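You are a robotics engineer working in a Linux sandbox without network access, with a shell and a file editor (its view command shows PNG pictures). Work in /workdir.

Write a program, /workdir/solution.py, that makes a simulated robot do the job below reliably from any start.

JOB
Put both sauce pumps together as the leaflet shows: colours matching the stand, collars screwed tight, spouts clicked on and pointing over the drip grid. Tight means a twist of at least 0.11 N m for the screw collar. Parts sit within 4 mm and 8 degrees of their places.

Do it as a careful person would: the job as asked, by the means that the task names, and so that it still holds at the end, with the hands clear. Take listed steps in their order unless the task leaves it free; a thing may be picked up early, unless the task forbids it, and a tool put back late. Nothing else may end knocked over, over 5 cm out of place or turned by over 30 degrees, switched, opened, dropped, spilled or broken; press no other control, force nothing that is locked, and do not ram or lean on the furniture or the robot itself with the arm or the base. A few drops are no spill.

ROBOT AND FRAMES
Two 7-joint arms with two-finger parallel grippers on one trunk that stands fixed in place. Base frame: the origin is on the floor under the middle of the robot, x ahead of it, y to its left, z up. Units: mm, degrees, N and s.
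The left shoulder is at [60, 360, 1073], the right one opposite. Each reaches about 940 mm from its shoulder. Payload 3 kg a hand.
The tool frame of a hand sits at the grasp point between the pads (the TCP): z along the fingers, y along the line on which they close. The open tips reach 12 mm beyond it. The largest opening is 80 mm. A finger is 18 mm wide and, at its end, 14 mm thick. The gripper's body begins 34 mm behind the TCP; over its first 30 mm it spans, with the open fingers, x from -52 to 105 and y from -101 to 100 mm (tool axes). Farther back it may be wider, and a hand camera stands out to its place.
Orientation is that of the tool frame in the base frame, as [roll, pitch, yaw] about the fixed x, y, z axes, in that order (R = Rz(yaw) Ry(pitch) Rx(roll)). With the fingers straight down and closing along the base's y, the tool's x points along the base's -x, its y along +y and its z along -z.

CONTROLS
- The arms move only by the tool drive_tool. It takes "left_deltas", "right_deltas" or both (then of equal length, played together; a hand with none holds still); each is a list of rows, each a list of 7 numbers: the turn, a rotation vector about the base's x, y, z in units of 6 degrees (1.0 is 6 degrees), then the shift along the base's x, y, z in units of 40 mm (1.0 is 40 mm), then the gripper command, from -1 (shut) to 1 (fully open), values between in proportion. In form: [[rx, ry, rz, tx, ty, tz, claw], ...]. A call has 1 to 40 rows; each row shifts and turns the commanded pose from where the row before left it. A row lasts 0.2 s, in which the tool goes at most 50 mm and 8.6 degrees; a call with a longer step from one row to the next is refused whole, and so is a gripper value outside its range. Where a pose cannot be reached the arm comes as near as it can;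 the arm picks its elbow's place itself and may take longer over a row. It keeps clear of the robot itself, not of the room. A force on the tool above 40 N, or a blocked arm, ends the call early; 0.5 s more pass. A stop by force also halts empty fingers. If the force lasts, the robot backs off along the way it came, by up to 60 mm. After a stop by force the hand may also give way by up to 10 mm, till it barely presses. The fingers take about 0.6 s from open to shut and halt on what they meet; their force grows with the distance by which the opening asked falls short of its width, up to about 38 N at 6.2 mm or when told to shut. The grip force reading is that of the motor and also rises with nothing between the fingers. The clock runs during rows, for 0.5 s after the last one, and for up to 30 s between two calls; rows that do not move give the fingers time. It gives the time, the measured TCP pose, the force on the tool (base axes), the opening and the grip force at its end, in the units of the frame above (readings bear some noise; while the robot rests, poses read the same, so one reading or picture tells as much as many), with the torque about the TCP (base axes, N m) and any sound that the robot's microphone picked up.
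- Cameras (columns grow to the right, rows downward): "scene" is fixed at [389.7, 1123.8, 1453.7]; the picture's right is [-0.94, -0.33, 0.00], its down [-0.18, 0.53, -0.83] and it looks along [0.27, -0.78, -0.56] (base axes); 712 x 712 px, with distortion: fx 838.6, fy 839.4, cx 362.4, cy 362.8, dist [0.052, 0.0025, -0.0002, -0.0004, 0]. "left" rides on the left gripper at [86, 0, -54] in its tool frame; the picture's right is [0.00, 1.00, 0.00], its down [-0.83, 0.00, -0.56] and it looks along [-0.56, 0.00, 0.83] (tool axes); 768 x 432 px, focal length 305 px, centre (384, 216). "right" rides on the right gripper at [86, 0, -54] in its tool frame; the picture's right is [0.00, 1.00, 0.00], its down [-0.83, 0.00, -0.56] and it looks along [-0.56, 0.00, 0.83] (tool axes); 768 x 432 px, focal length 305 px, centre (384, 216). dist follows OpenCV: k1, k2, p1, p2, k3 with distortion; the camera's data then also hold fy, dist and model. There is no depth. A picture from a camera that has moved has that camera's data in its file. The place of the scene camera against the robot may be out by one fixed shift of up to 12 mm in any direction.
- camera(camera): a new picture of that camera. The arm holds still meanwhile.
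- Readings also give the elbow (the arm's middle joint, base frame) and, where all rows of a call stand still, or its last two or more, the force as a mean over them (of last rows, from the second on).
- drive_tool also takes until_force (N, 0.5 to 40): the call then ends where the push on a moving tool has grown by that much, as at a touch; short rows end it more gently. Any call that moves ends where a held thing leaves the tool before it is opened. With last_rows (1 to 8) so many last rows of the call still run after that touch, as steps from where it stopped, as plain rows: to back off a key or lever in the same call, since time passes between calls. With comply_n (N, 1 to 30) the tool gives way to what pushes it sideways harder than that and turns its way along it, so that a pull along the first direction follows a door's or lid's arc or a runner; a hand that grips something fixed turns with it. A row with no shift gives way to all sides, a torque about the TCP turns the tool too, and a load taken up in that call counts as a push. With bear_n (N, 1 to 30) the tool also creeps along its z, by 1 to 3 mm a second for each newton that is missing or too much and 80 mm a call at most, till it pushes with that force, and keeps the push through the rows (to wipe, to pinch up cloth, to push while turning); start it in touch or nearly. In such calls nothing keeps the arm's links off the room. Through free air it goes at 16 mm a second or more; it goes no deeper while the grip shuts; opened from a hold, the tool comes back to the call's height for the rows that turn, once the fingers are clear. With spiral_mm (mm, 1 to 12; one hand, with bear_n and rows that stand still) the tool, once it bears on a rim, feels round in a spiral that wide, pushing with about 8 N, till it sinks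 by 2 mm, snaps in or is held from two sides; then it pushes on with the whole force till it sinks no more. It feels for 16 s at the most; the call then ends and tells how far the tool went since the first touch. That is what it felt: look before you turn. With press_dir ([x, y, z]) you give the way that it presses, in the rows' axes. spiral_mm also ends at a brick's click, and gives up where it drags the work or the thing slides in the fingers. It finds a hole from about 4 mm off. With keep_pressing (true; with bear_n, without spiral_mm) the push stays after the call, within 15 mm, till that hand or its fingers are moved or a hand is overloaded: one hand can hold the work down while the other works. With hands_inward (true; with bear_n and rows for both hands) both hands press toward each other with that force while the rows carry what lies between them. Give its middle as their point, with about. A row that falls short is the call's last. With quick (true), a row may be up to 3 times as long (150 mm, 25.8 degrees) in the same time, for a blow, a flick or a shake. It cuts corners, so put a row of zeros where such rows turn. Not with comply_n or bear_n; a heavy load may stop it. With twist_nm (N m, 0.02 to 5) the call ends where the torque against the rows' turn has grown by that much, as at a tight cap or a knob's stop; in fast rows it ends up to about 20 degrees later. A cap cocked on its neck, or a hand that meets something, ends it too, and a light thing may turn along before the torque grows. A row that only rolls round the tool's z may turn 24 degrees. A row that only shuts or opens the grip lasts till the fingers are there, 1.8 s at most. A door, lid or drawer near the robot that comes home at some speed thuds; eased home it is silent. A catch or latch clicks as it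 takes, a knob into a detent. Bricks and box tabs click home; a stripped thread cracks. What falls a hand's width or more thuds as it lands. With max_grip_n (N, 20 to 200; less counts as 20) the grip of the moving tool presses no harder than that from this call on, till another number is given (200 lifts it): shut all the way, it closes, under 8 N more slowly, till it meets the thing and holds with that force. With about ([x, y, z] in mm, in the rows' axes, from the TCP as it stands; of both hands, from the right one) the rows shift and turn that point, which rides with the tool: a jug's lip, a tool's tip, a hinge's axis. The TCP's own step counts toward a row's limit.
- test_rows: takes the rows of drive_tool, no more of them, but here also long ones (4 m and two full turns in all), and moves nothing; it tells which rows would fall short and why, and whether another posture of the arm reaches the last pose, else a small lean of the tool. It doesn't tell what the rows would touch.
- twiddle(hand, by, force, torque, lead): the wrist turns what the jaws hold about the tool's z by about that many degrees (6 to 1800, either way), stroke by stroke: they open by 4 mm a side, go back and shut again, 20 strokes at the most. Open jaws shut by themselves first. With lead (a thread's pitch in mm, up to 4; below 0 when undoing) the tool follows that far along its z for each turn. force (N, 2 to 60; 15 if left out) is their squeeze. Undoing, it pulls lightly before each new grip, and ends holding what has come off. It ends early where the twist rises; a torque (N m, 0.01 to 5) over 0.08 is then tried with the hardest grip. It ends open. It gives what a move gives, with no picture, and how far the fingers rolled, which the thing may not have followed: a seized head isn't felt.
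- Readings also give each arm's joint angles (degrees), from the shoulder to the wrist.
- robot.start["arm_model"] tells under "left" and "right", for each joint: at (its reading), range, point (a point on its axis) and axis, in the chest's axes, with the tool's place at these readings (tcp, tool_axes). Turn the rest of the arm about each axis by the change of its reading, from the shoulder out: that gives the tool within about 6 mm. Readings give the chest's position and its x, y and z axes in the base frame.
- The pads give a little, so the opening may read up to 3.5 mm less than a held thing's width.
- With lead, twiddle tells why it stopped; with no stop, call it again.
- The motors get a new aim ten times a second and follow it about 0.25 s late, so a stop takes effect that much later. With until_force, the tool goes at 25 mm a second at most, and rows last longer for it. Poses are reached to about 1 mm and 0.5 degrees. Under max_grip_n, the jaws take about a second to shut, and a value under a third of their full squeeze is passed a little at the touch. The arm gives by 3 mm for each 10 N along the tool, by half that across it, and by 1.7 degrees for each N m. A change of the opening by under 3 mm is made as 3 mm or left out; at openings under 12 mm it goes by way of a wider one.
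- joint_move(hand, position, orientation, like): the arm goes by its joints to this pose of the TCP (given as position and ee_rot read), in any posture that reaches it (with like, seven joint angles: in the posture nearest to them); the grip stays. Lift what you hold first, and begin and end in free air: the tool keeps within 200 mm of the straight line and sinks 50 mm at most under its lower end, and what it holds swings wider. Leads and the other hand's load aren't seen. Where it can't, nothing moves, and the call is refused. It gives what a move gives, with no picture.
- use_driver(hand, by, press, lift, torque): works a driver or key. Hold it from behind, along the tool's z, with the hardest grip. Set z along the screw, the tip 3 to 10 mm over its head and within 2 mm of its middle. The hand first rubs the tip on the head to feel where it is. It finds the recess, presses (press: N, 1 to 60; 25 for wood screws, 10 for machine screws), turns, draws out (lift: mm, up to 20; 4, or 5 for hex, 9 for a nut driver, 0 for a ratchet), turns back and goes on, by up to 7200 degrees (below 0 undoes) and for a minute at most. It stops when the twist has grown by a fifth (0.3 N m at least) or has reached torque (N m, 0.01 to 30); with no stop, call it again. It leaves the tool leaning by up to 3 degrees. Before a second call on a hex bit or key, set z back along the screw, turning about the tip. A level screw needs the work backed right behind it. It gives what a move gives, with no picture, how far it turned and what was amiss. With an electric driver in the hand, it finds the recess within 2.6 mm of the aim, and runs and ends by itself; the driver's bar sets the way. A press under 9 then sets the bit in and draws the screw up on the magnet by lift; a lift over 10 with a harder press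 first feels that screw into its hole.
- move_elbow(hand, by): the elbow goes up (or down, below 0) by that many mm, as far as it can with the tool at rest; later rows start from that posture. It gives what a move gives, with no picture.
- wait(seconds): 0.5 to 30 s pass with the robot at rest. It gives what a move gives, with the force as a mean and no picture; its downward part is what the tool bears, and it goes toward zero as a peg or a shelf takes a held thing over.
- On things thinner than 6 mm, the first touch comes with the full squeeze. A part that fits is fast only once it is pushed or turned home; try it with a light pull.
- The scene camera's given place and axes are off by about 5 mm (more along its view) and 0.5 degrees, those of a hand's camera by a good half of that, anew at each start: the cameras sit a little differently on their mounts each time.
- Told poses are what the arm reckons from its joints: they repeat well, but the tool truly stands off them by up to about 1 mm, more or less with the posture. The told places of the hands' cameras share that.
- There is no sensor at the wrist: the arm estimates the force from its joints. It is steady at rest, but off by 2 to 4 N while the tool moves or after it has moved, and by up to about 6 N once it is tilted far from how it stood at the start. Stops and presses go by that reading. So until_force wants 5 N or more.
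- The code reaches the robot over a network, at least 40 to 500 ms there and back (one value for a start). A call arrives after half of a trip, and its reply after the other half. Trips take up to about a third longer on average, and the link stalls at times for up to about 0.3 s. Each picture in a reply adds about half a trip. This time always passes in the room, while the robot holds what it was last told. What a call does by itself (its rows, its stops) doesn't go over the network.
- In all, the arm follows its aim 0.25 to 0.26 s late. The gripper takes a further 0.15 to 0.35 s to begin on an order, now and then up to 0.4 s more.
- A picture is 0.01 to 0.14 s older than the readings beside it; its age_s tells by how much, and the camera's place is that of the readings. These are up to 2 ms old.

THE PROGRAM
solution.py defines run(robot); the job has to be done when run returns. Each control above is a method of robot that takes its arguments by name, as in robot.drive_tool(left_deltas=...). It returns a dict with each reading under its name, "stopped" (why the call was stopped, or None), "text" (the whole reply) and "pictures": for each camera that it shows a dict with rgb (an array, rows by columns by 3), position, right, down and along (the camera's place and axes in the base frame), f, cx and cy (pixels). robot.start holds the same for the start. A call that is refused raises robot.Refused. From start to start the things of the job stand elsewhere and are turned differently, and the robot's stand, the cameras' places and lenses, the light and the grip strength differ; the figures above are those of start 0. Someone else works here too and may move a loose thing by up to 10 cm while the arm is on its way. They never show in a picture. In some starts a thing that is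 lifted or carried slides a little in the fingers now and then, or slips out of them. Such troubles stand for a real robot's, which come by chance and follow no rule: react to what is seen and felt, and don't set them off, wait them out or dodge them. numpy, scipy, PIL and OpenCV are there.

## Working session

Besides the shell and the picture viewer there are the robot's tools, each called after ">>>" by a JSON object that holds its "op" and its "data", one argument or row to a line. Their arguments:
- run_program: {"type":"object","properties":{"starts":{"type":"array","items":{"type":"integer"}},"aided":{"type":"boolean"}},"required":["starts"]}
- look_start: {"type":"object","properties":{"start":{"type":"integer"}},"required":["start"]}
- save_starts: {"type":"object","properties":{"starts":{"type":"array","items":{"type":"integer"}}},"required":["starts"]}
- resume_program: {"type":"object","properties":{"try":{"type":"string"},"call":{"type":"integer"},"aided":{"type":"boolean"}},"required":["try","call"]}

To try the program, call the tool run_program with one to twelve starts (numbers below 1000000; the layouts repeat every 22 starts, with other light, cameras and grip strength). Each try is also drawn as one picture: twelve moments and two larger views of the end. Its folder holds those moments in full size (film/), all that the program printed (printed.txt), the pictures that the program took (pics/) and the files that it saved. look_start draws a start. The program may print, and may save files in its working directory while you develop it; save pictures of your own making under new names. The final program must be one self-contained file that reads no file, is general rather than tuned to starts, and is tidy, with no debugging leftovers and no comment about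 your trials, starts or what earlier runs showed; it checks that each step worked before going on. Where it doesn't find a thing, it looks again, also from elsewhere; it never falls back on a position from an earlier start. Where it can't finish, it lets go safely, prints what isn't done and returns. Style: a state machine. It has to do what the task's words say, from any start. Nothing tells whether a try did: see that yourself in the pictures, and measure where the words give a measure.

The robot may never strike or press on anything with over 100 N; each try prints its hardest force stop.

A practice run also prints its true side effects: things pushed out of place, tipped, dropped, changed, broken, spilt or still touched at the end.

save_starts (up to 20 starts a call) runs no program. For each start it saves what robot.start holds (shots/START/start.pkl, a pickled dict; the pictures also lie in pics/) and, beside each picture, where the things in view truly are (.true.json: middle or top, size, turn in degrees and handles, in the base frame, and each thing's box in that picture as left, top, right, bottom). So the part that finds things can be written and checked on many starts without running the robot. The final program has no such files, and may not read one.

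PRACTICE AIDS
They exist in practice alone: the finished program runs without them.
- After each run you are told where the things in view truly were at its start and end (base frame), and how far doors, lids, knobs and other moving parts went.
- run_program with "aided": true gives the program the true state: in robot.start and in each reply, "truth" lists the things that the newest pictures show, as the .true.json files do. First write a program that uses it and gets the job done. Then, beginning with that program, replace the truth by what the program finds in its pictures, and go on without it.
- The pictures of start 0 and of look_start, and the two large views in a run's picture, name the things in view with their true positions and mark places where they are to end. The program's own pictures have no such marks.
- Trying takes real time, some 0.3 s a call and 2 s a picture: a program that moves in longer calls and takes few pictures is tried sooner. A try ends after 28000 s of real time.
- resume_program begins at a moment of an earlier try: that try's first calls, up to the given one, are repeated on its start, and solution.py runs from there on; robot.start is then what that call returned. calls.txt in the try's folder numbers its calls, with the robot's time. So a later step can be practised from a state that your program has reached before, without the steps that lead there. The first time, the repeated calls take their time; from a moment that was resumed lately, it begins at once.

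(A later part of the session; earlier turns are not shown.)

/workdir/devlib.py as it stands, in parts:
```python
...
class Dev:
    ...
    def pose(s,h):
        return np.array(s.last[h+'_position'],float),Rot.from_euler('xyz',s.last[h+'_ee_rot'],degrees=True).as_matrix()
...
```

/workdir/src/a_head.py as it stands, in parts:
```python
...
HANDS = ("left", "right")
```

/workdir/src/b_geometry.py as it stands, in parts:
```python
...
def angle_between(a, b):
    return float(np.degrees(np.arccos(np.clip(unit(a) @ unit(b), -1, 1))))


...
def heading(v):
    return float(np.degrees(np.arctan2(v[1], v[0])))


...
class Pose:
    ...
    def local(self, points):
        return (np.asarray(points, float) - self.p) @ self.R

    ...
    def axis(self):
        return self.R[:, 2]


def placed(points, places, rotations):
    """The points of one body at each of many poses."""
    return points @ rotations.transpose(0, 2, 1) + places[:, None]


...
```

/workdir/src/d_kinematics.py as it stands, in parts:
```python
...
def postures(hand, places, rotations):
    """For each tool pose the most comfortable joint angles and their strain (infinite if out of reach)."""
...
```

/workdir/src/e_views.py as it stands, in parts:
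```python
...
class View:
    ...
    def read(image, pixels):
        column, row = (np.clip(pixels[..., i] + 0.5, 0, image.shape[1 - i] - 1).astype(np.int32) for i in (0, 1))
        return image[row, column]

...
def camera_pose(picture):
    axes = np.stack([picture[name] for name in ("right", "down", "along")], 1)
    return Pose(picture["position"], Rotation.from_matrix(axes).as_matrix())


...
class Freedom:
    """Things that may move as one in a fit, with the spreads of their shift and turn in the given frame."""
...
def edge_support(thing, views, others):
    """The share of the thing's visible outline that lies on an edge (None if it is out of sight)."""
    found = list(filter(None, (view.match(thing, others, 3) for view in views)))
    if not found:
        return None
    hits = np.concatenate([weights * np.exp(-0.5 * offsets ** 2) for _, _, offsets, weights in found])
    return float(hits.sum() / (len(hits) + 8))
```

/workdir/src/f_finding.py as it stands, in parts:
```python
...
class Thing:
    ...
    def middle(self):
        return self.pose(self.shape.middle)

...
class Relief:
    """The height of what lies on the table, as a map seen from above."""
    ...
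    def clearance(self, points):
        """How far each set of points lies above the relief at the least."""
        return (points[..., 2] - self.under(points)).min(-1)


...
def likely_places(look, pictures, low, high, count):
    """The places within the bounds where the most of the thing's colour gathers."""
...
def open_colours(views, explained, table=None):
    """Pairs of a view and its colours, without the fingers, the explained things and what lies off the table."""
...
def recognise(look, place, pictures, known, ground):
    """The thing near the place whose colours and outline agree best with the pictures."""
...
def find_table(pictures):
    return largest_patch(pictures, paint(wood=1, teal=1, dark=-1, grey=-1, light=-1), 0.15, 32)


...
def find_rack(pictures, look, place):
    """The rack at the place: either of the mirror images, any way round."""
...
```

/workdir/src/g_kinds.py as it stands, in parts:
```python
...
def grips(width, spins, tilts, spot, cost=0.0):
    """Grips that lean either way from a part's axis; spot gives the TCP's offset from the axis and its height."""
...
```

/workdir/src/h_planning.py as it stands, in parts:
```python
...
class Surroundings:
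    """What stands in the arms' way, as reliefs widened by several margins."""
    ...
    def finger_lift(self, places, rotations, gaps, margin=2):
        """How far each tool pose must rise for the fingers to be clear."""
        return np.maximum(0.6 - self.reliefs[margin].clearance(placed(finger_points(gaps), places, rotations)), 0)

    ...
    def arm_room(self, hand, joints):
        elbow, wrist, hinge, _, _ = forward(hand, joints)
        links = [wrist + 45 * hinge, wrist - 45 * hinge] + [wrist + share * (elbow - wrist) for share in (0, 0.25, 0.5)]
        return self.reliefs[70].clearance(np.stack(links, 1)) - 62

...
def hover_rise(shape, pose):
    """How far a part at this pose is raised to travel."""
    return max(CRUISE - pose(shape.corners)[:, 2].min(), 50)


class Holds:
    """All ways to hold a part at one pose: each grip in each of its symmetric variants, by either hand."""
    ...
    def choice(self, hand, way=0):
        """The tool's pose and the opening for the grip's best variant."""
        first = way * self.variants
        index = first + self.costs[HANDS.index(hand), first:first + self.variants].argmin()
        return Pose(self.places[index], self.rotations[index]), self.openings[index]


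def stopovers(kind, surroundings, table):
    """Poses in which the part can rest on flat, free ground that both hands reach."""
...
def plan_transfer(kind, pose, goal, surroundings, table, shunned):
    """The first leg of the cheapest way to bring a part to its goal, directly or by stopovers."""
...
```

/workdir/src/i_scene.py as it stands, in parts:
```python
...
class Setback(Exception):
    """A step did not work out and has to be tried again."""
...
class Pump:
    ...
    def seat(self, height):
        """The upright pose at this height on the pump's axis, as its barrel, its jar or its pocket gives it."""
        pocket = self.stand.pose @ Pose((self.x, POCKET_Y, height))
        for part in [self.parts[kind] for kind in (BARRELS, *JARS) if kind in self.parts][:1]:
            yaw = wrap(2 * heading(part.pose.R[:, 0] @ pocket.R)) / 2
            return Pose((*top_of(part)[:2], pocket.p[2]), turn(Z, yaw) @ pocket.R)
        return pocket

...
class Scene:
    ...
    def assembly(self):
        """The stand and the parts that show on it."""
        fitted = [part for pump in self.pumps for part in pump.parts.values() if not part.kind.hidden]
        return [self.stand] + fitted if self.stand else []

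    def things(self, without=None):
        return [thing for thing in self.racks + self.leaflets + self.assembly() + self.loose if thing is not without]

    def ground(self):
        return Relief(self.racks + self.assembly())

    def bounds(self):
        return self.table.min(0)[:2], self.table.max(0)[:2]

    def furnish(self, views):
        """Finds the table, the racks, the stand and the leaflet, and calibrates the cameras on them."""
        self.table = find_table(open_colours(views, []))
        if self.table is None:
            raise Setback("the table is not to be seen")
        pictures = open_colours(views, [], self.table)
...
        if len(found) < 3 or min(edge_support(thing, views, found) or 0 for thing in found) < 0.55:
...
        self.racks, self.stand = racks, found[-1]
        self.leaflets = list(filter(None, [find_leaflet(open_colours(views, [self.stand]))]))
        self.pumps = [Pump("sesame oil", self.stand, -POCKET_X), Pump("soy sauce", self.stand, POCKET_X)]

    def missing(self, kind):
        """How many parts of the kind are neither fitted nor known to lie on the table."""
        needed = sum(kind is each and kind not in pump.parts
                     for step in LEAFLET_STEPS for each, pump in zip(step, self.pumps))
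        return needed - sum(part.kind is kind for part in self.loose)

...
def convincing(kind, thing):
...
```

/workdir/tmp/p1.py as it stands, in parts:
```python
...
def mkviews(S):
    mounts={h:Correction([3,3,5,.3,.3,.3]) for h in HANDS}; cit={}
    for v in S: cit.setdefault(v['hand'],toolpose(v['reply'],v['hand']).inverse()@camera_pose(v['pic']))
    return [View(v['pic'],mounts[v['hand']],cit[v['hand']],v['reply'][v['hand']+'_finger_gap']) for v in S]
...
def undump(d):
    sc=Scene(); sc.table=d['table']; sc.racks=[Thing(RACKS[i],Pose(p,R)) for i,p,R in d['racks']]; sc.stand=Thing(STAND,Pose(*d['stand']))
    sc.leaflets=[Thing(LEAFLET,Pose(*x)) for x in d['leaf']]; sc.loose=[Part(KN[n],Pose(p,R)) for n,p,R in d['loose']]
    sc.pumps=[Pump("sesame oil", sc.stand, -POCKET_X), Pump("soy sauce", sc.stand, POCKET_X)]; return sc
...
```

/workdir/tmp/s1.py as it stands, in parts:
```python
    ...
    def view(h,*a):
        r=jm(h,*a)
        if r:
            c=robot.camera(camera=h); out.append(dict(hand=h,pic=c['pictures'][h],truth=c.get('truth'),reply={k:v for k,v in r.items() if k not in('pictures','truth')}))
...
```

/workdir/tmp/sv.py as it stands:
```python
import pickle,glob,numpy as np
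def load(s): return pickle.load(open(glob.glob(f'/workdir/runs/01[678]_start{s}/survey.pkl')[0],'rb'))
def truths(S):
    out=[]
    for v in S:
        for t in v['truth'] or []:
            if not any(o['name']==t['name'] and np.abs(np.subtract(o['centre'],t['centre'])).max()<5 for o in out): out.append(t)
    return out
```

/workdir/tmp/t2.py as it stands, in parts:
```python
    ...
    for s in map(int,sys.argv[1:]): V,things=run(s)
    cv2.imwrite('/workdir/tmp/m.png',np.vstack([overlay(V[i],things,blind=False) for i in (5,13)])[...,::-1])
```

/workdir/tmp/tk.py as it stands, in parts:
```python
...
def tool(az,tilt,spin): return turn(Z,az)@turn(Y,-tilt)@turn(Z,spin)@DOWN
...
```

```bash
cd /workdir && cat > tmp/p1d.py <<'E'
exec(open('/workdir/tmp/p1.py').read().split("if __name__")[0])
def log(*a): print(*a)
for s in map(int,sys.argv[1:]):
    S=load(s); T=truths(S)
    for k in range(4):
        V=mkviews(S); sc=Scene()
        try: sc.furnish(V)
        except Setback as e: print(e)
E
python tmp/p1d.py 115 & python tmp/p1d.py 105 > tmp/o.txt; wait; cat tmp/o.txt; pgrep -af p1.py; tail -3 tmp/p1a.txt
```

```text
furniture [0.79, 0.73, 0.75] [array([-0.4, -0. , -4.5]), array([ 1.1,  2. , -1. ])]
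furniture [0.79, 0.73, 0.75] [array([-0.4, -0. , -4.5]), array([ 1.1,  2. , -1. ])]
furniture [0.79, 0.73, 0.75] [array([-0.4, -0. , -4.5]), array([ 1.1,  2. , -1. ])]
furniture [0.79, 0.73, 0.75] [array([-0.4, -0. , -4.5]), array([ 1.2,  2. , -1. ])]
furniture [0.8, 0.73, 0.79] [array([ 2. ,  1.9, -4. ]), array([-1.8,  1.5,  1.3])]
furniture [0.8, 0.73, 0.79] [array([ 2. ,  1.9, -4. ]), array([-1.8,  1.5,  1.3])]
furniture [0.8, 0.73, 0.79] [array([ 2. ,  1.9, -4. ]), array([-1.8,  1.5,  1.3])]
furniture [0.8, 0.73, 0.79] [array([ 2.,  2., -4.]), array([-1.8,  1.5,  1.3])]
103 14 [] [] 28
104 14 [] [('sesame oil jar', array([1.8, 1.5, 0.2]), 10, 10)] 22
105 13 ['ball'] [('sesame oil spout', array([-0.3,  2. , -0. ]), 0, 0), ('soy sauce spout', array([-1.6, -1.2, -0.4]), 21, 21)] 32
```

```bash
cd /workdir && pkill -f tmp/p1.py; cat > tmp/p1d.py <<'E'
exec(open('/workdir/tmp/p1.py').read().split("if __name__")[0])
def log(*a): print(*a)
s=105
S=load(s); T=truths(S); V=mkviews(S); sc=Scene(); sc.furnish(V)
sc=undump(pickle.load(open(f'/workdir/tmp/scene{s%22}.pkl','rb')))
print([t['centre'] for t in T if 'ball' in t['name']],[p.middle for p in sc.loose if p.kind is BALLS])
P=open_colours(V, sc.leaflets+sc.assembly()+sc.loose, sc.table)
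for pl in likely_places(BALLS.look,P,*sc.bounds(),4):
    t=recognise(BALLS.look,pl,P,sc.things(),sc.ground()); print(pl,t.middle,t.support,t.likeness)
E
python tmp/p1d.py & python - <<'E' > tmp/o.txt
exec(open('/workdir/tmp/p1.py').read().split("if __name__")[0])
s=115
S=load(s); V=mkviews(S)
table=find_table(open_colours(V,[])); P=open_colours(V,[],table); b=table.min(0)[:2],table.max(0)[:2]
pr=likely_places(RACK_LOOK,P,*b,2); ps=likely_places(STAND_LOOK,P,*b,3); print(pr,ps)
from collections import Counter
c=Counter()
for k in range(25):
    for pl in pr:
        r=find_rack(P,RACK_LOOK,pl); c['r',round(r.support,1)]+=1
    r=min((recognise(STAND_LOOK,pl,P,[],Relief([])) for pl in ps if abs(pl[0]-749)<100 and abs(pl[1]-163)<100),key=Thing.merit); c['s',round(r.support,1),round(heading(r.pose.R[:,0]))]+=1
print(c)
E
wait; cat tmp/o.txt
```

```text
furniture [0.8, 0.73, 0.79] [array([ 2. ,  1.9, -4. ]), array([-1.8,  1.5,  1.3])]
[[590.0, 394.0, 755.0], [798.0, 47.0, 747.0]] [array([589.8, 395.5, 755. ])]
[798.  50.] [798.   46.5 746.4] 0.5611684652078686 0.6426022793973563
[600. 604.] [601.9 597.9 744.7] 0.7073236817349144 -0.5400784513997093
[676. 602.] [676.2 606.4 746. ] 0.21211102135187448 0.014428063923114345
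[630. 604.] [630.2 608.7 745.6] 0.26711772705010023 -0.024148614391822927
[[ 748. -160.]
 [ 752.  460.]] [[1124.   68.]
 [ 736.  156.]
 [ 864. -336.]]
Counter({('r', 0.5): 50, ('s', 0.5, 146): 25})
```

```bash
cd /workdir && python - <<'E'
s=open('src/i_scene.py').read()
def rep(a,b):
    global s
    assert s.count(a)==1,a
    s=s.replace(a,b)
old=s[s.index("        racks = [find_rack("):s.index("        self.racks, self.stand = racks")]
rep(old,'''        corrections = list({view.mount: None for view in views}) + [view.drift for view in views]
        for _ in range(3):
            racks = [find_rack(pictures, RACK_LOOK, place)
                     for place in likely_places(RACK_LOOK, pictures, *self.bounds(), 2)]
            stands = [recognise(STAND_LOOK, place, pictures, racks, Relief([]))
                      for place in likely_places(STAND_LOOK, pictures, *self.bounds(), 3)]
            found = racks + sorted(stands, key=Thing.merit)[-1:]
            fit([Freedom([thing], LEVEL) for thing in found], views, found, (8, 5, 3, 2), corrections)
            log("furniture", [round(edge_support(thing, views, found) or 0, 2) for thing in found], [c.pose.p for c in corrections[:2]])
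            if len(found) == 3 and min(edge_support(thing, views, found) or 0 for thing in found) > 0.55:
                break
        else:
            raise Setback("the racks and the stand are not clearly seen")
''')
rep('''    return thing.support >= 0.58 and thing.likeness >= (0.42 if kind is BALLS else 0.2)''','''    support, likeness = (0.48, 0.42) if kind is BALLS else (0.58, 0.2)
    return thing.support >= support and thing.likeness >= likeness''')
open('src/i_scene.py','w').write(s)
E
python tmp/p1.py 105 106 107 108 109 110 > tmp/p1a.txt 2>&1 & python tmp/p1.py $(seq 115 121) > tmp/p1b.txt 2>&1; wait; cat tmp/p1a.txt tmp/p1b.txt
```

```text
105 14 [] [('sesame oil spout', array([-0.3,  2. , -0. ]), 0, 0), ('soy sauce spout', array([-1.6, -1.2, -0.4]), 21, 21)] 30
106 14 [] [] 27
107 14 [] [('barrel', array([-0.6,  2.3,  0. ]), 0, 0), ('sesame oil spout', array([-1. ,  1.8, -0. ]), 0, 0)] 30
108 14 [] [('soy sauce jar', array([ 1.1, -2. , -0. ]), 0, 0)] 26
109 14 [] [] 26
110 14 [] [] 27
115 13 ['plunger'] [] 30
116 14 [] [] 20
117 14 [] [('soy sauce jar', array([ 1.4, -1.4,  0.9]), 11, 11), ('barrel', array([ 1. , -1.4,  1.1]), 73, 73), ('barrel', array([1.1, 1.2, 1.4]), 73, 73)] 22
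118 14 [] [('soy sauce jar', array([ 0.2, -1.8,  1.2]), 8, 8)] 24
119 14 [] [] 24
120 14 [] [('barrel', array([-1. ,  1.7,  0.8]), 71, 71), ('ball', array([ 1.5, -3.6,  3.7]), 0, 0)] 32
121 14 [] [('sesame oil jar', array([0.7, 2.1, 0.6]), 0, 0), ('soy sauce spout', array([-1.3, -1.6, -0. ]), 0, 0), ('plunger', array([0. , 0.8, 1.7]), 91, 95)] 24
```

```bash
cd /workdir && cat > tmp/p2.py <<'E'
# dry run of the planner on the cached scenes
exec(open('/workdir/tmp/p1.py').read().split("if __name__")[0])
def lean(R): return round(angle_between(-R[:,2],Z))
for s in map(int,sys.argv[1:]):
    sc=undump(pickle.load(open(f'/workdir/tmp/scene{s}.pkl','rb'))); out=[]; t0=time.time(); worst=0; n=0
    for step in LEAFLET_STEPS:
        for kind,pump in zip(step,sc.pumps):
            c=[p for p in sc.loose if p.kind is kind]
            if not c: out.append(kind.name+' MISSING'); continue
            part=max(c,key=lambda p:p.middle[1]); msg=kind.name.split()[-1][:3]+':'
            for leg in range(4):
                t1=time.time()
                su=Surroundings(sc.things(part)); goal=pump.seat(kind.release)
                tr=plan_transfer(kind,part.pose,goal,su,sc.table,[]); worst=max(worst,time.time()-t1); n+=1
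                if not np.isfinite(tr.cost): msg+='FAIL'; break
                H=Holds(kind,[tr.grip],tr.stopover or goal,su); tool,op=H.choice(tr.hand)
                msg+=f"{tr.hand[0].upper()}{lean(tr.tool.R)}{'t' if tr.opening-tr.grip.width<8 else ''}>{lean(tool.R)}{'t' if op-tr.grip.width<8 else ''}"+(f"({tr.cost:.0f})" if leg==0 and tr.cost>7 else '')
                if tr.stopover is None: break
                part.pose=tr.stopover; msg+=','
            sc.loose.remove(part); part.pose=pump.seat(112 if kind is COLLARS else kind.release); pump.parts[kind]=part; out.append(msg)
    print(s,' '.join(out),n,f'{time.time()-t0:.0f}s {worst:.0f}s',flush=True)
E
python tmp/p2.py $(seq 0 10) > tmp/p2a.txt 2>&1 & python tmp/p2.py $(seq 11 21) > tmp/p2b.txt 2>&1; wait; cat tmp/p2a.txt tmp/p2b.txt
```

```text
0 jar:L10>10 jar:R30>30 bar:L45>45 bar:L58>15 bal:L0>0 bal:L0>0 spr:L0>0 spr:L0>0 plu:L0>0 plu:L20>20 col:L0>0 col:L7>7 spo:L0>0 spo:R20>20 14 1s 0s
1 jar:L37>37 jar:R30>30 bar:L15>15 bar:R45>38(8),L58>15 bal:L0>0 bal:L10>10 spr:L0>0 spr:R30>30 plu:L0>0 plu:R30>30 col:L0>0 col:L0>0 spo:FAIL spo:L10t>10 15 4s 1s
2 jar:L45>45 jar:R30>30 bar:L15>15 bar:FAIL bal:L20>20 bal:R10>10,L0>0 spr:L0>0 spr:R30>30 plu:L0>0 plu:L0>0 col:L0>0 col:L0>0 spo:L0>0 spo:R48>45 15 3s 1s
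3 jar:L20>20 jar:R39>45,L0>0 bar:L17>17,L58>15 bar:FAIL bal:L0>0 bal:L0>0 spr:L0>0 spr:L10>10 plu:L0>0 plu:L0>0 col:L0>0 col:L0>0 spo:L0>0 spo:L30>30 16 4s 1s
4 jar:L10>10 jar:R39>37 bar:L30>45 bar:R28>45 bal:L0>0 bal:L10>10 spr:FAIL spr:L0>0 plu:L0>0 plu:L10>10 col:L0>0 col:R15>15 spo:FAIL spo:FAIL 14 3s 1s
5 jar:FAIL jar:R32>30 bar:L32>32,L28>45 bar:FAIL bal:L0>0 bal:R20>20 spr:L0>0 spr:L0>0 plu:FAIL plunger MISSING col:L0>0 col:L8>7 spo:L0>0 spo:L10>10 14 4s 1s
6 jar:L37>37 jar:R26>20,L0>0 bar:L19>15,L58>15 bar:FAIL bal:L0>0 bal:L0>0 spr:L0>0 spr:R60>60 plu:L0>0 plu:L0>0 col:L3>15 col:L7>7 spo:L0>0 spo:L0>0 16 4s 1s
7 jar:L15>10 jar:R1>10 bar:FAIL bar:R17>17,R58>15 bal:L10>10 bal:R10>10 spr:L0>0 spr:R30>30 plu:L0>0 plu:L0>0 col:L18>0 col:L9>7 spo:L0>0 spo:L0>0 15 3s 1s
8 jar:L0>0 jar:R9>10 bar:L30>30 bar:R19>17,R58>15 bal:L45t>45 bal:R10>10 spr:L0>0 spr:R10>10 plu:L0>0 plu:L10>10 col:L7>15 col:L0>0 spo:L0>0 spo:FAIL 15 3s 1s
9 jar:L20>20 jar:R30>30 bar:L0>0 bar:FAIL bal:L0>0 bal:L0>0 spr:L0>0 spr:L0>0 plu:L16>75 plu:R20>20 col:L0>0 col:R3>15 spo:L0>0 spo:L0>0 14 2s 1s
10 jar:L20>20 jar:R30t>30,L0>0 bar:L43>30 bar:R45>24,L39>30 bal:FAIL bal:L30>30 spr:L0>0 spr:R0>0,L0>0 plu:L0>0 plu:L30>30 col:L0>0 col:L0>0 spo:L0>0 spo:L12>0 17 4s 1s
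11 jar:L30>30 jar:R30t>30 bar:L15>15 bar:R30>30 bal:L0>0 bal:L0>0 spr:L0>0 spr:L10>10 plu:L0>0 plu:FAIL col:L0>0 col:L0>0 spo:L17>20 spo:L20>20 14 2s 1s
12 jar:L20>20 jar:R5>10 bar:L0>0 bar:R28>45 bal:L0>0 bal:L0>0 spr:L0>0 spr:L0>0 plu:L0>0 plu:R10>10 col:L0>0 col:L0>0 spo:L0>0 spo:L23>20 14 1s 0s
13 jar:L37>37 jar:R30>30 bar:FAIL bar:R28>45 bal:L0>0 bal:R20>20 spr:L0>0 spr:R20>20 plu:L0>0 plu:L0>0 col:L0>0 col:L0>0 spo:L0>0 spo:L33>30 14 2s 1s
14 jar:L37>37 jar:R30>30 bar:L15>15 bar:L19>60 bal:L0>0 bal:L0>0 spr:L0>0 spr:L10>10 plu:L0>0 plu:L20>20 col:L7>30 col:L11>7 spo:L0>0 spo:R20>20 14 1s 0s
15 jar:L20>20 jar:R20>20,L0>0 bar:L2>75 bar:L58>15 bal:L0>0 bal:L0>0 spr:L0>0 spr:R0>0,L0>0 plu:L0>0 plu:L0>0 col:L3>15 col:L15>15 spo:FAIL spo:R0>0,L0>0 17 6s 1s
16 jar:FAIL jar:R10>10,L0>0 bar:FAIL bar:L21>13,L28>45 bal:L0>0 bal:L0>0 spr:L16>75 spr:L0>0 plu:L0>0 plu:L20>20 col:L0>0 col:L7>7 spo:L14t>20 spo:L0>0 16 4s 1s
17 jar:FAIL jar:R30>30 bar:L19>60 bar:R32>30 bal:L0>0 bal:FAIL spr:L0>0 spr:L20>20 plu:L0>0 plu:R48>45 col:L0>0 col:L15>15 spo:L0>0 spo:L21>0 14 2s 1s
18 jar:L37>45 jar:R30>30 bar:L38>45 bar:FAIL bal:L10>10 bal:L0>0 spr:L10>10 spr:L0>0 plu:L10>10 plu:R20>20 col:L15>15 col:L0>0 spo:L21>10 spo:L20>20 14 2s 1s
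19 jar:L20>20 jar:R27>30 bar:L15>15 bar:R38>45 bal:L0>0 bal:L0>0 spr:L0>0 spr:L31>60 plu:L0>0 plu:L0>0 col:L0>0 col:L7>7 spo:L0>0 spo:L20>20 14 1s 0s
20 jar:L45>45 jar:R10>10,L0>0 bar:L0>0 bar:L57>15 bal:L0>0 bal:L0>0 spr:L0>0 spr:L10>10 plu:L0>0 plu:L20>20 col:L10>7 col:L0>0 spo:L0t>0 spo:L30>30 15 2s 1s
21 jar:L0>0 jar:R30>30,L0>0 bar:L30>30 bar:FAIL bal:L0>0 bal:L0>0 spr:L0>0 spr:L30>30 plu:L0>0 plu:L30>30 col:L0>0 col:L0>0 spo:L0>0 spo:L10>10 15 3s 1s
```

```bash
cd /workdir && cat > tmp/p3.py <<'E'
exec(open('/workdir/tmp/p1.py').read().split("if __name__")[0])
print({k.name:len(k.grips) for k in SEARCH_ORDER},[len(g) for g in (JAR_GRIPS,BARREL_GRIPS,BALL_GRIPS,SPRING_GRIPS,PLUNGER_GRIPS,COLLAR_GRIPS,SPOUT_GRIPS)])
for s in map(int,sys.argv[1:]):
    sc=undump(pickle.load(open(f'/workdir/tmp/scene{s}.pkl','rb')))
    for step in LEAFLET_STEPS:
        for kind,pump in zip(step,sc.pumps):
            c=[p for p in sc.loose if p.kind is kind]
            if not c: continue
            part=max(c,key=lambda p:p.middle[1])
            su=Surroundings(sc.things(part)); goal=pump.seat(kind.release)
            tr=plan_transfer(kind,part.pose,goal,su,sc.table,[])
            if not np.isfinite(tr.cost):
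                H=Holds(kind,kind.grips,part.pose,su); G=Holds(kind,kind.grips,goal,su)
                w=np.repeat([g.width for g in kind.grips],H.variants)
                o=(np.abs(H.rotations[:,2,1])<.52)&(H.rotations[:,2,2]<.05); lf=su.finger_lift(H.places,H.rotations,w+7); rm=su.reliefs[10].clearance(placed(PALM,H.places,H.rotations))
                print(s,kind.name,part.middle,round(angle_between(part.pose.axis,Z)),'ori',o.sum(),'fing',(o&(lf<=2.5)).sum(),'minlift',lf[o].min().round(1),'palm',(o&(lf<=2.5)&(rm>2)).sum(),'ik',np.isfinite(H.costs).sum(1),'goal',np.isfinite(G.best).sum(1),'stops',len(stopovers(kind,su,sc.table)))
            sc.loose.remove(part); part.pose=pump.seat(112 if kind is COLLARS else kind.release); pump.parts[kind]=part
E
python tmp/p3.py $(seq 0 10) > tmp/p2a.txt 2>&1 & python tmp/p3.py $(seq 11 21) > tmp/p2b.txt 2>&1; wait; cat tmp/p2a.txt tmp/p2b.txt
```

```text
{'sesame oil jar': 46, 'soy sauce jar': 46, 'barrel': 186, 'sesame oil spout': 114, 'soy sauce spout': 114, 'collar': 24, 'plunger': 17, 'spring': 19, 'ball': 11} [46, 228, 11, 19, 17, 24, 134]
1 sesame oil spout [718.6 384.6 755.5] 24 ori 102 fing 0 minlift 2.9 palm 0 ik [0 0] goal [75  0] stops 235
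2 barrel [846.9  47.9 765.9] 75 ori 84 fing 84 minlift 0.0 palm 28 ik [0 0] goal [115  27] stops 172
3 barrel [826.3  97.7 767.8] 73 ori 100 fing 86 minlift 0.0 palm 0 ik [0 0] goal [112  16] stops 153
4 spring [691.5 687.4 747.6] 90 ori 160 fing 0 minlift 3.0 palm 0 ik [0 0] goal [18 10] stops 8
4 sesame oil spout [640.6 368.9 757.2] 27 ori 102 fing 6 minlift 1.6 palm 0 ik [0 0] goal [82  5] stops 255
4 soy sauce spout [713.6  32.8 753.2] 3 ori 102 fing 0 minlift 4.8 palm 0 ik [0 0] goal [95 32] stops 288
5 sesame oil jar [952.  541.2 788.8] 13 ori 92 fing 92 minlift 0.0 palm 87 ik [0 0] goal [39 17] stops 48
5 barrel [811.8 -33.5 767.7] 73 ori 100 fing 76 minlift 0.0 palm 23 ik [0 0] goal [113  63] stops 128
5 plunger [735.9  33.1 747.9] 93 ori 90 fing 0 minlift 4.6 palm 0 ik [0 0] goal [16 11] stops 8
6 barrel [862.6 -17.6 768. ] 73 ori 100 fing 76 minlift 0.0 palm 35 ik [0 0] goal [100   0] stops 152
7 barrel [848.1 559.2 768.4] 73 ori 100 fing 66 minlift 0.0 palm 15 ik [0 0] goal [99 27] stops 125
8 soy sauce spout [701.9  -5.4 755.6] 29 ori 102 fing 0 minlift 4.8 palm 0 ik [0 0] goal [87 33] stops 254
9 barrel [ 874.2 -101.1  768. ] 73 ori 100 fing 76 minlift 0.0 palm 37 ik [0 0] goal [109  70] stops 132
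10 ball [737.1 304.6 747. ] 0 ori 264 fing 6 minlift 0.0 palm 0 ik [0 0] goal [11  2] stops 8
{'sesame oil jar': 46, 'soy sauce jar': 46, 'barrel': 186, 'sesame oil spout': 114, 'soy sauce spout': 114, 'collar': 24, 'plunger': 17, 'spring': 19, 'ball': 11} [46, 228, 11, 19, 17, 24, 134]
11 plunger [746.   92.8 748.7] 91 ori 72 fing 0 minlift 41.3 palm 0 ik [0 0] goal [16 13] stops 8
13 barrel [841.6 376.2 768. ] 73 ori 100 fing 94 minlift 0.0 palm 26 ik [0 0] goal [100   0] stops 125
15 sesame oil spout [633.  684.7 750.5] 90 ori 6 fing 4 minlift 2.0 palm 3 ik [2 0] goal [97 21] stops 258
16 sesame oil jar [935.8 594.5 792.2] 10 ori 92 fing 92 minlift 0.0 palm 82 ik [0 0] goal [36 16] stops 44
16 barrel [827.8 388.9 767.9] 73 ori 100 fing 88 minlift 0.0 palm 23 ik [0 0] goal [112  46] stops 156
17 sesame oil jar [952.7 553.2 790.4] 7 ori 92 fing 92 minlift 0.0 palm 83 ik [0 0] goal [40 16] stops 40
17 ball [797.9  46.3 747. ] 0 ori 264 fing 80 minlift 0.0 palm 1 ik [0 0] goal [11  4] stops 8
18 barrel [806.4 -18.4 766.1] 75 ori 84 fing 82 minlift 0.0 palm 4 ik [0 0] goal [108  56] stops 117
21 barrel [866.6 -75.1 770.5] 77 ori 100 fing 76 minlift 0.0 palm 27 ik [0 0] goal [105   0] stops 148
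```

```bash
cd /workdir && cat > tmp/p4.py <<'E'
exec(open('/workdir/tmp/p1.py').read().split("if __name__")[0])
cases=eval(sys.argv[1]); ims=[]
for s,x,y,z in cases:
    S=load(100+(s-100)%22); best=None
    for v in S:
        c=camera_pose(v['pic']); l=c.local(np.array([x,y,z],float)); u=np.array([v['pic']['cx'],v['pic']['cy']])+v['pic']['f']*l[:2]/l[2]
        if 70<u[0]<700 and 50<u[1]<280:
            d=l[2]
            if best is None or d<best[0]: best=(d,u,v)
    d,u,v=best; r=int(95*305/d)
    im=cv2.getRectSubPix(v['pic']['rgb'],(2*r,2*r),(float(u[0]),float(u[1]))); im=cv2.resize(im,(300,300),interpolation=cv2.INTER_CUBIC)
    cv2.putText(im,f"{s} yaw{round(heading(camera_pose(v['pic']).axis))}",(3,14),0,.5,(255,255,255),1); ims.append(im)
while len(ims)%4: ims.append(ims[0]*0)
cv2.imwrite('tmp/m.png',np.vstack([np.hstack(ims[i:i+4]) for i in range(0,len(ims),4)])[...,::-1])
E
python tmp/p4.py "[(1,718,384,755),(2,847,48,766),(3,826,98,767),(4,691,687,747),(4,640,369,757),(4,713,32,753),(5,736,33,748),(8,702,-5,755),(10,737,304,747),(11,746,92,748),(17,798,46,747),(15,633,684,750)]"
```

```text
(no output)
```

View /workdir/tmp/m.png

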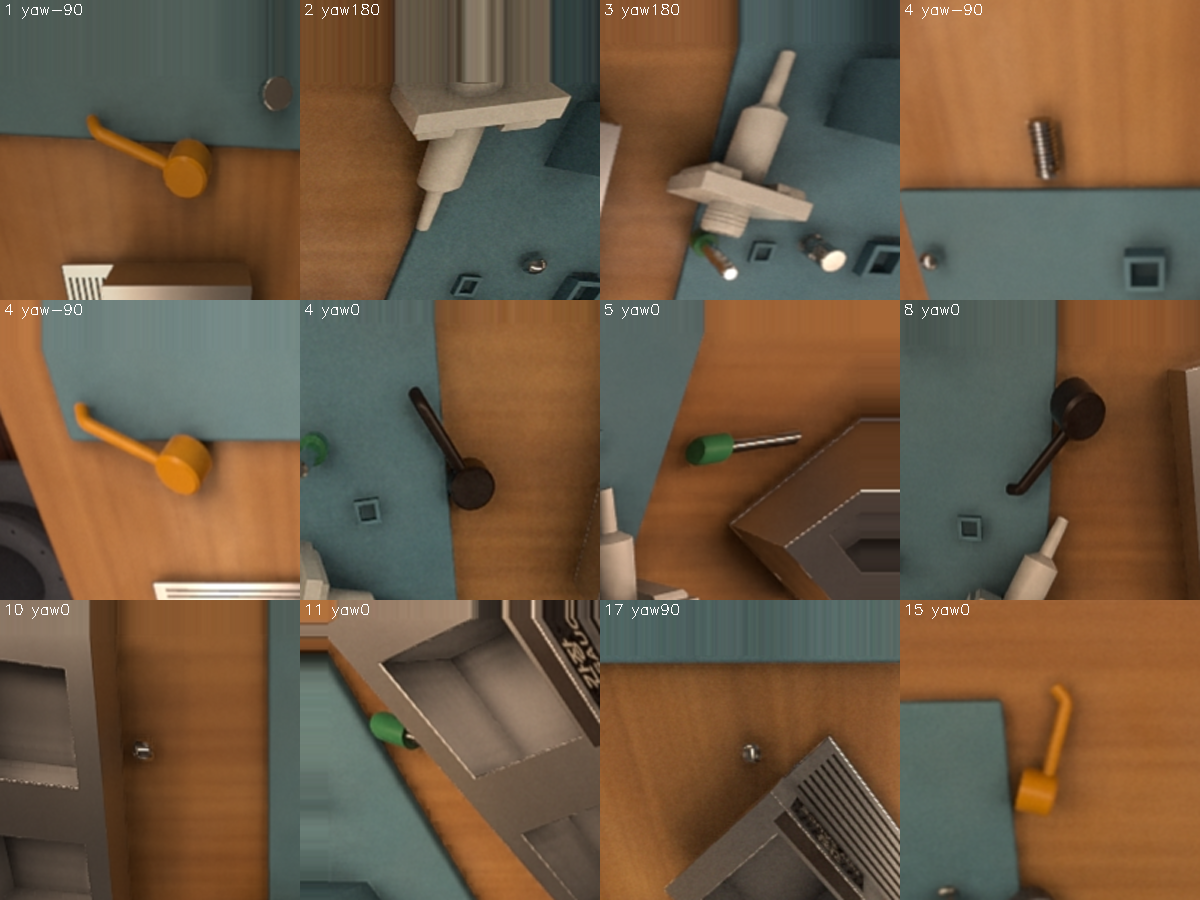

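```bash
cd /workdir && cat > tmp/p3.py <<'E'
exec(open('/workdir/tmp/p1.py').read().split("if __name__")[0])
for s in map(int,sys.argv[1:]):
    sc=undump(pickle.load(open(f'/workdir/tmp/scene{s}.pkl','rb')))
    for step in LEAFLET_STEPS:
        for kind,pump in zip(step,sc.pumps):
            c=[p for p in sc.loose if p.kind is kind]
            if not c: continue
            part=max(c,key=lambda p:p.middle[1])
            su=Surroundings(sc.things(part)); goal=pump.seat(kind.release)
            tr=plan_transfer(kind,part.pose,goal,su,sc.table,[])
            if not np.isfinite(tr.cost) and (not os.environ.get('K') or os.environ['K'] in kind.name):
                H=Holds(kind,kind.grips,part.pose,su)
                w=np.repeat([g.width for g in kind.grips],H.variants)
                o=(np.abs(H.rotations[:,2,1])<.52)&(H.rotations[:,2,2]<.05); lf=su.finger_lift(H.places,H.rotations,w+7); rm=su.reliefs[10].clearance(placed(PALM,H.places,H.rotations))
                print(s,kind.name,part.middle,'axis',part.pose.axis.round(2).tolist(),'free',np.isfinite(H.costs).sum(1))
                rows=[]
                for h in HANDS:
                    q,st=postures(h,H.places,H.rotations); q2,st2=postures(h,H.places+hover_rise(kind.shape,part.pose)*Z,H.rotations); ar=su.arm_room(h,q)
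                    for i in np.flatnonzero(o&np.isfinite(st)):
                        g=kind.grips[i//H.variants]; jump=np.abs(q[i]-q2[i]).max()
                        rows.append((max(lf[i]-2.5,0)+max(2-rm[i],0)/2+max(8-ar[i],0)/4+3*(jump>45),f"    {h[0]} at{g.pose.p.round().tolist()} t{angle_between(-g.pose.axis,Z):.0f} lean{angle_between(-H.rotations[i][:,2],Z):.0f} cam{H.rotations[i][2,0]:.1f} lift{lf[i]:.1f} palm{rm[i]:.0f} arm{ar[i]:.0f} st{st[i]:.1f},{st2[i]:.1f} jump{jump:.0f}"))
                for r in sorted(rows)[:2]: print(r[1])
            sc.loose.remove(part); part.pose=pump.seat(112 if kind is COLLARS else kind.release); pump.parts[kind]=part
E
python tmp/p3.py $(seq 0 10) > tmp/p2a.txt 2>&1 & python tmp/p3.py $(seq 11 21) > tmp/p2b.txt 2>&1; wait; cat tmp/p2a.txt tmp/p2b.txt
```

```text
1 sesame oil spout [718.6 384.6 755.5] axis [-0.17, -0.37, 0.91] free [0 0]
    l at[0.0, 0.0, 17.0] t30 lean27 cam-0.3 lift3.9 palm-2 arm91 st0.0,0.0 jump17
    l at[0.0, 0.0, 17.0] t45 lean39 cam0.5 lift4.7 palm-1 arm57 st1.1,0.7 jump69
2 barrel [846.9  47.9 765.9] axis [0.95, 0.17, 0.26] free [0 0]
    l at[0.0, 0.0, 50.0] t90 lean28 cam0.3 lift1.0 palm9 arm-25 st0.6,0.1 jump16
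    l at[0.0, 0.0, 50.0] t90 lean28 cam-0.3 lift1.0 palm9 arm-25 st0.6,0.1 jump16
3 barrel [826.3  97.7 767.8] axis [-0.92, 0.27, 0.29] free [0 0]
    l at[0.0, 0.0, 103.0] t60 lean30 cam-0.2 lift0.0 palm-3 arm115 st0.2,0.2 jump12
    l at[0.0, 0.0, 103.0] t60 lean30 cam0.2 lift0.0 palm-3 arm115 st0.2,0.2 jump12
4 spring [691.5 687.4 747.6] axis [-0.02, 1.0, -0.01] free [0 0]
    l at[-7.0, 0.0, 27.0] t75 lean16 cam0.3 lift3.0 palm21 arm56 st0.1,0.0 jump15
    l at[7.0, 0.0, 27.0] t75 lean16 cam-0.3 lift3.0 palm21 arm56 st0.1,0.0 jump15
4 sesame oil spout [640.6 368.9 757.2] axis [-0.23, -0.4, 0.89] free [0 0]
    l at[0.0, 0.0, 17.0] t20 lean25 cam-0.1 lift2.8 palm9 arm107 st0.1,0.1 jump22
    l at[0.0, 0.0, 17.0] t20 lean25 cam0.1 lift2.8 palm9 arm107 st0.2,0.5 jump26
4 soy sauce spout [713.6  32.8 753.2] axis [0.04, 0.04, 1.0] free [0 0]
    l at[0.0, 0.0, 17.0] t30 lean27 cam0.4 lift5.6 palm6 arm54 st0.2,0.2 jump14
    r at[0.0, 0.0, 17.0] t30 lean27 cam0.4 lift5.6 palm6 arm93 st0.0,0.0 jump15
5 sesame oil jar [952.  541.2 788.8] axis [0.21, -0.05, 0.98] free [0 0]
5 barrel [811.8 -33.5 767.7] axis [0.92, 0.28, 0.29] free [0 0]
    l at[0.0, 0.0, 50.0] t135 lean62 cam0.9 lift0.0 palm-12 arm34 st1.5,0.9 jump17
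    r at[0.0, 0.0, 50.0] t135 lean62 cam0.9 lift0.0 palm-12 arm78 st3.9,2.7 jump14
5 plunger [735.9  33.1 747.9] axis [-0.14, 0.99, -0.05] free [0 0]
    l at[-7.0, 0.0, 48.0] t90 lean31 cam0.0 lift9.6 palm-27 arm15 st0.4,0.7 jump15
    r at[-7.0, 0.0, 48.0] t90 lean31 cam0.0 lift9.6 palm-27 arm60 st0.2,0.1 jump15
6 barrel [862.6 -17.6 768. ] axis [0.95, 0.09, 0.29] free [0 0]
7 barrel [848.1 559.2 768.4] axis [0.47, -0.83, 0.29] free [0 0]
    l at[0.0, 0.0, 50.0] t90 lean23 cam0.3 lift2.9 palm-8 arm79 st0.1,0.1 jump13
    l at[0.0, 0.0, 50.0] t90 lean23 cam-0.3 lift2.9 palm-8 arm79 st0.1,0.0 jump13
8 soy sauce spout [701.9  -5.4 755.6] axis [0.33, 0.36, 0.87] free [0 0]
    l at[-8.0, 1.0, 3.0] t45 lean17 cam-0.3 lift8.9 palm19 arm49 st0.1,0.1 jump14
    l at[-8.0, 1.0, 3.0] t45 lean17 cam0.3 lift8.9 palm30 arm49 st0.1,0.1 jump14
9 barrel [ 874.2 -101.1  768. ] axis [0.85, -0.45, 0.29] free [0 0]
    r at[0.0, 0.0, 50.0] t105 lean35 cam-0.5 lift35.1 palm-20 arm25 st0.4,0.1 jump15
    r at[0.0, 0.0, 50.0] t105 lean35 cam0.5 lift35.1 palm-20 arm25 st0.4,0.1 jump15
10 ball [737.1 304.6 747. ] axis [0.0, -0.0, 1.0] free [0 0]
    l at[0.0, 0.0, 14.0] t10 lean10 cam0.2 lift0.0 palm-55 arm41 st0.0,0.0 jump14
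    l at[0.0, 0.0, 14.0] t10 lean10 cam-0.2 lift0.0 palm-59 arm41 st0.0,0.0 jump14
11 plunger [746.   92.8 748.7] axis [0.42, 0.91, -0.02] free [0 0]
    l at[-7.0, 0.0, 48.0] t90 lean7 cam0.0 lift45.6 palm-71 arm44 st0.1,0.0 jump12
    l at[7.0, 0.0, 48.0] t90 lean7 cam-0.0 lift45.6 palm-112 arm44 st0.1,0.0 jump12
13 barrel [841.6 376.2 768. ] axis [0.95, -0.12, 0.29] free [0 0]
    l at[0.0, 0.0, 50.0] t105 lean35 cam0.5 lift0.4 palm0 arm18 st0.3,0.1 jump15
    l at[0.0, 0.0, 50.0] t90 lean22 cam-0.3 lift0.0 palm-1 arm73 st0.1,0.1 jump13
15 sesame oil spout [633.  684.7 750.5] axis [0.27, 0.96, -0.0] free [2 0]
    l at[8.0, 1.0, 3.0] t60 lean30 cam-0.5 lift2.1 palm7 arm166 st0.1,0.0 jump12
    l at[8.0, 1.0, 3.0] t60 lean30 cam0.5 lift2.1 palm34 arm166 st0.1,0.0 jump12
16 sesame oil jar [935.8 594.5 792.2] axis [0.18, -0.01, 0.98] free [0 0]
16 barrel [827.8 388.9 767.9] axis [0.95, -0.06, 0.29] free [0 0]
    l at[0.0, 0.0, 98.0] t90 lean17 cam-0.3 lift0.0 palm-16 arm54 st0.0,0.0 jump13
    l at[0.0, 0.0, 98.0] t90 lean17 cam0.3 lift0.0 palm-16 arm54 st0.1,0.1 jump13
17 sesame oil jar [952.7 553.2 790.4] axis [0.12, -0.0, 0.99] free [0 0]
17 ball [797.9  46.3 747. ] axis [-0.0, 0.0, 1.0] free [0 0]
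    l at[0.0, 0.0, 14.0] t10 lean10 cam-0.2 lift0.0 palm-64 arm13 st0.3,0.1 jump14
    l at[0.0, 0.0, 14.0] t10 lean10 cam0.2 lift0.0 palm-64 arm13 st1.1,0.8 jump13
18 barrel [806.4 -18.4 766.1] axis [0.69, 0.67, 0.26] free [0 0]
    l at[0.0, 0.0, 50.0] t120 lean51 cam0.7 lift1.5 palm-9 arm57 st0.9,0.5 jump16
    l at[0.0, 0.0, 50.0] t105 lean39 cam0.5 lift1.6 palm-12 arm37 st0.4,0.2 jump16
21 barrel [866.6 -75.1 770.5] axis [0.85, -0.48, 0.22] free [0 0]
    r at[0.0, 0.0, 50.0] t120 lean45 cam0.7 lift65.1 palm-17 arm42 st0.9,0.4 jump16
    r at[0.0, 0.0, 50.0] t135 lean59 cam0.8 lift62.3 palm-24 arm36 st1.8,0.9 jump18
```

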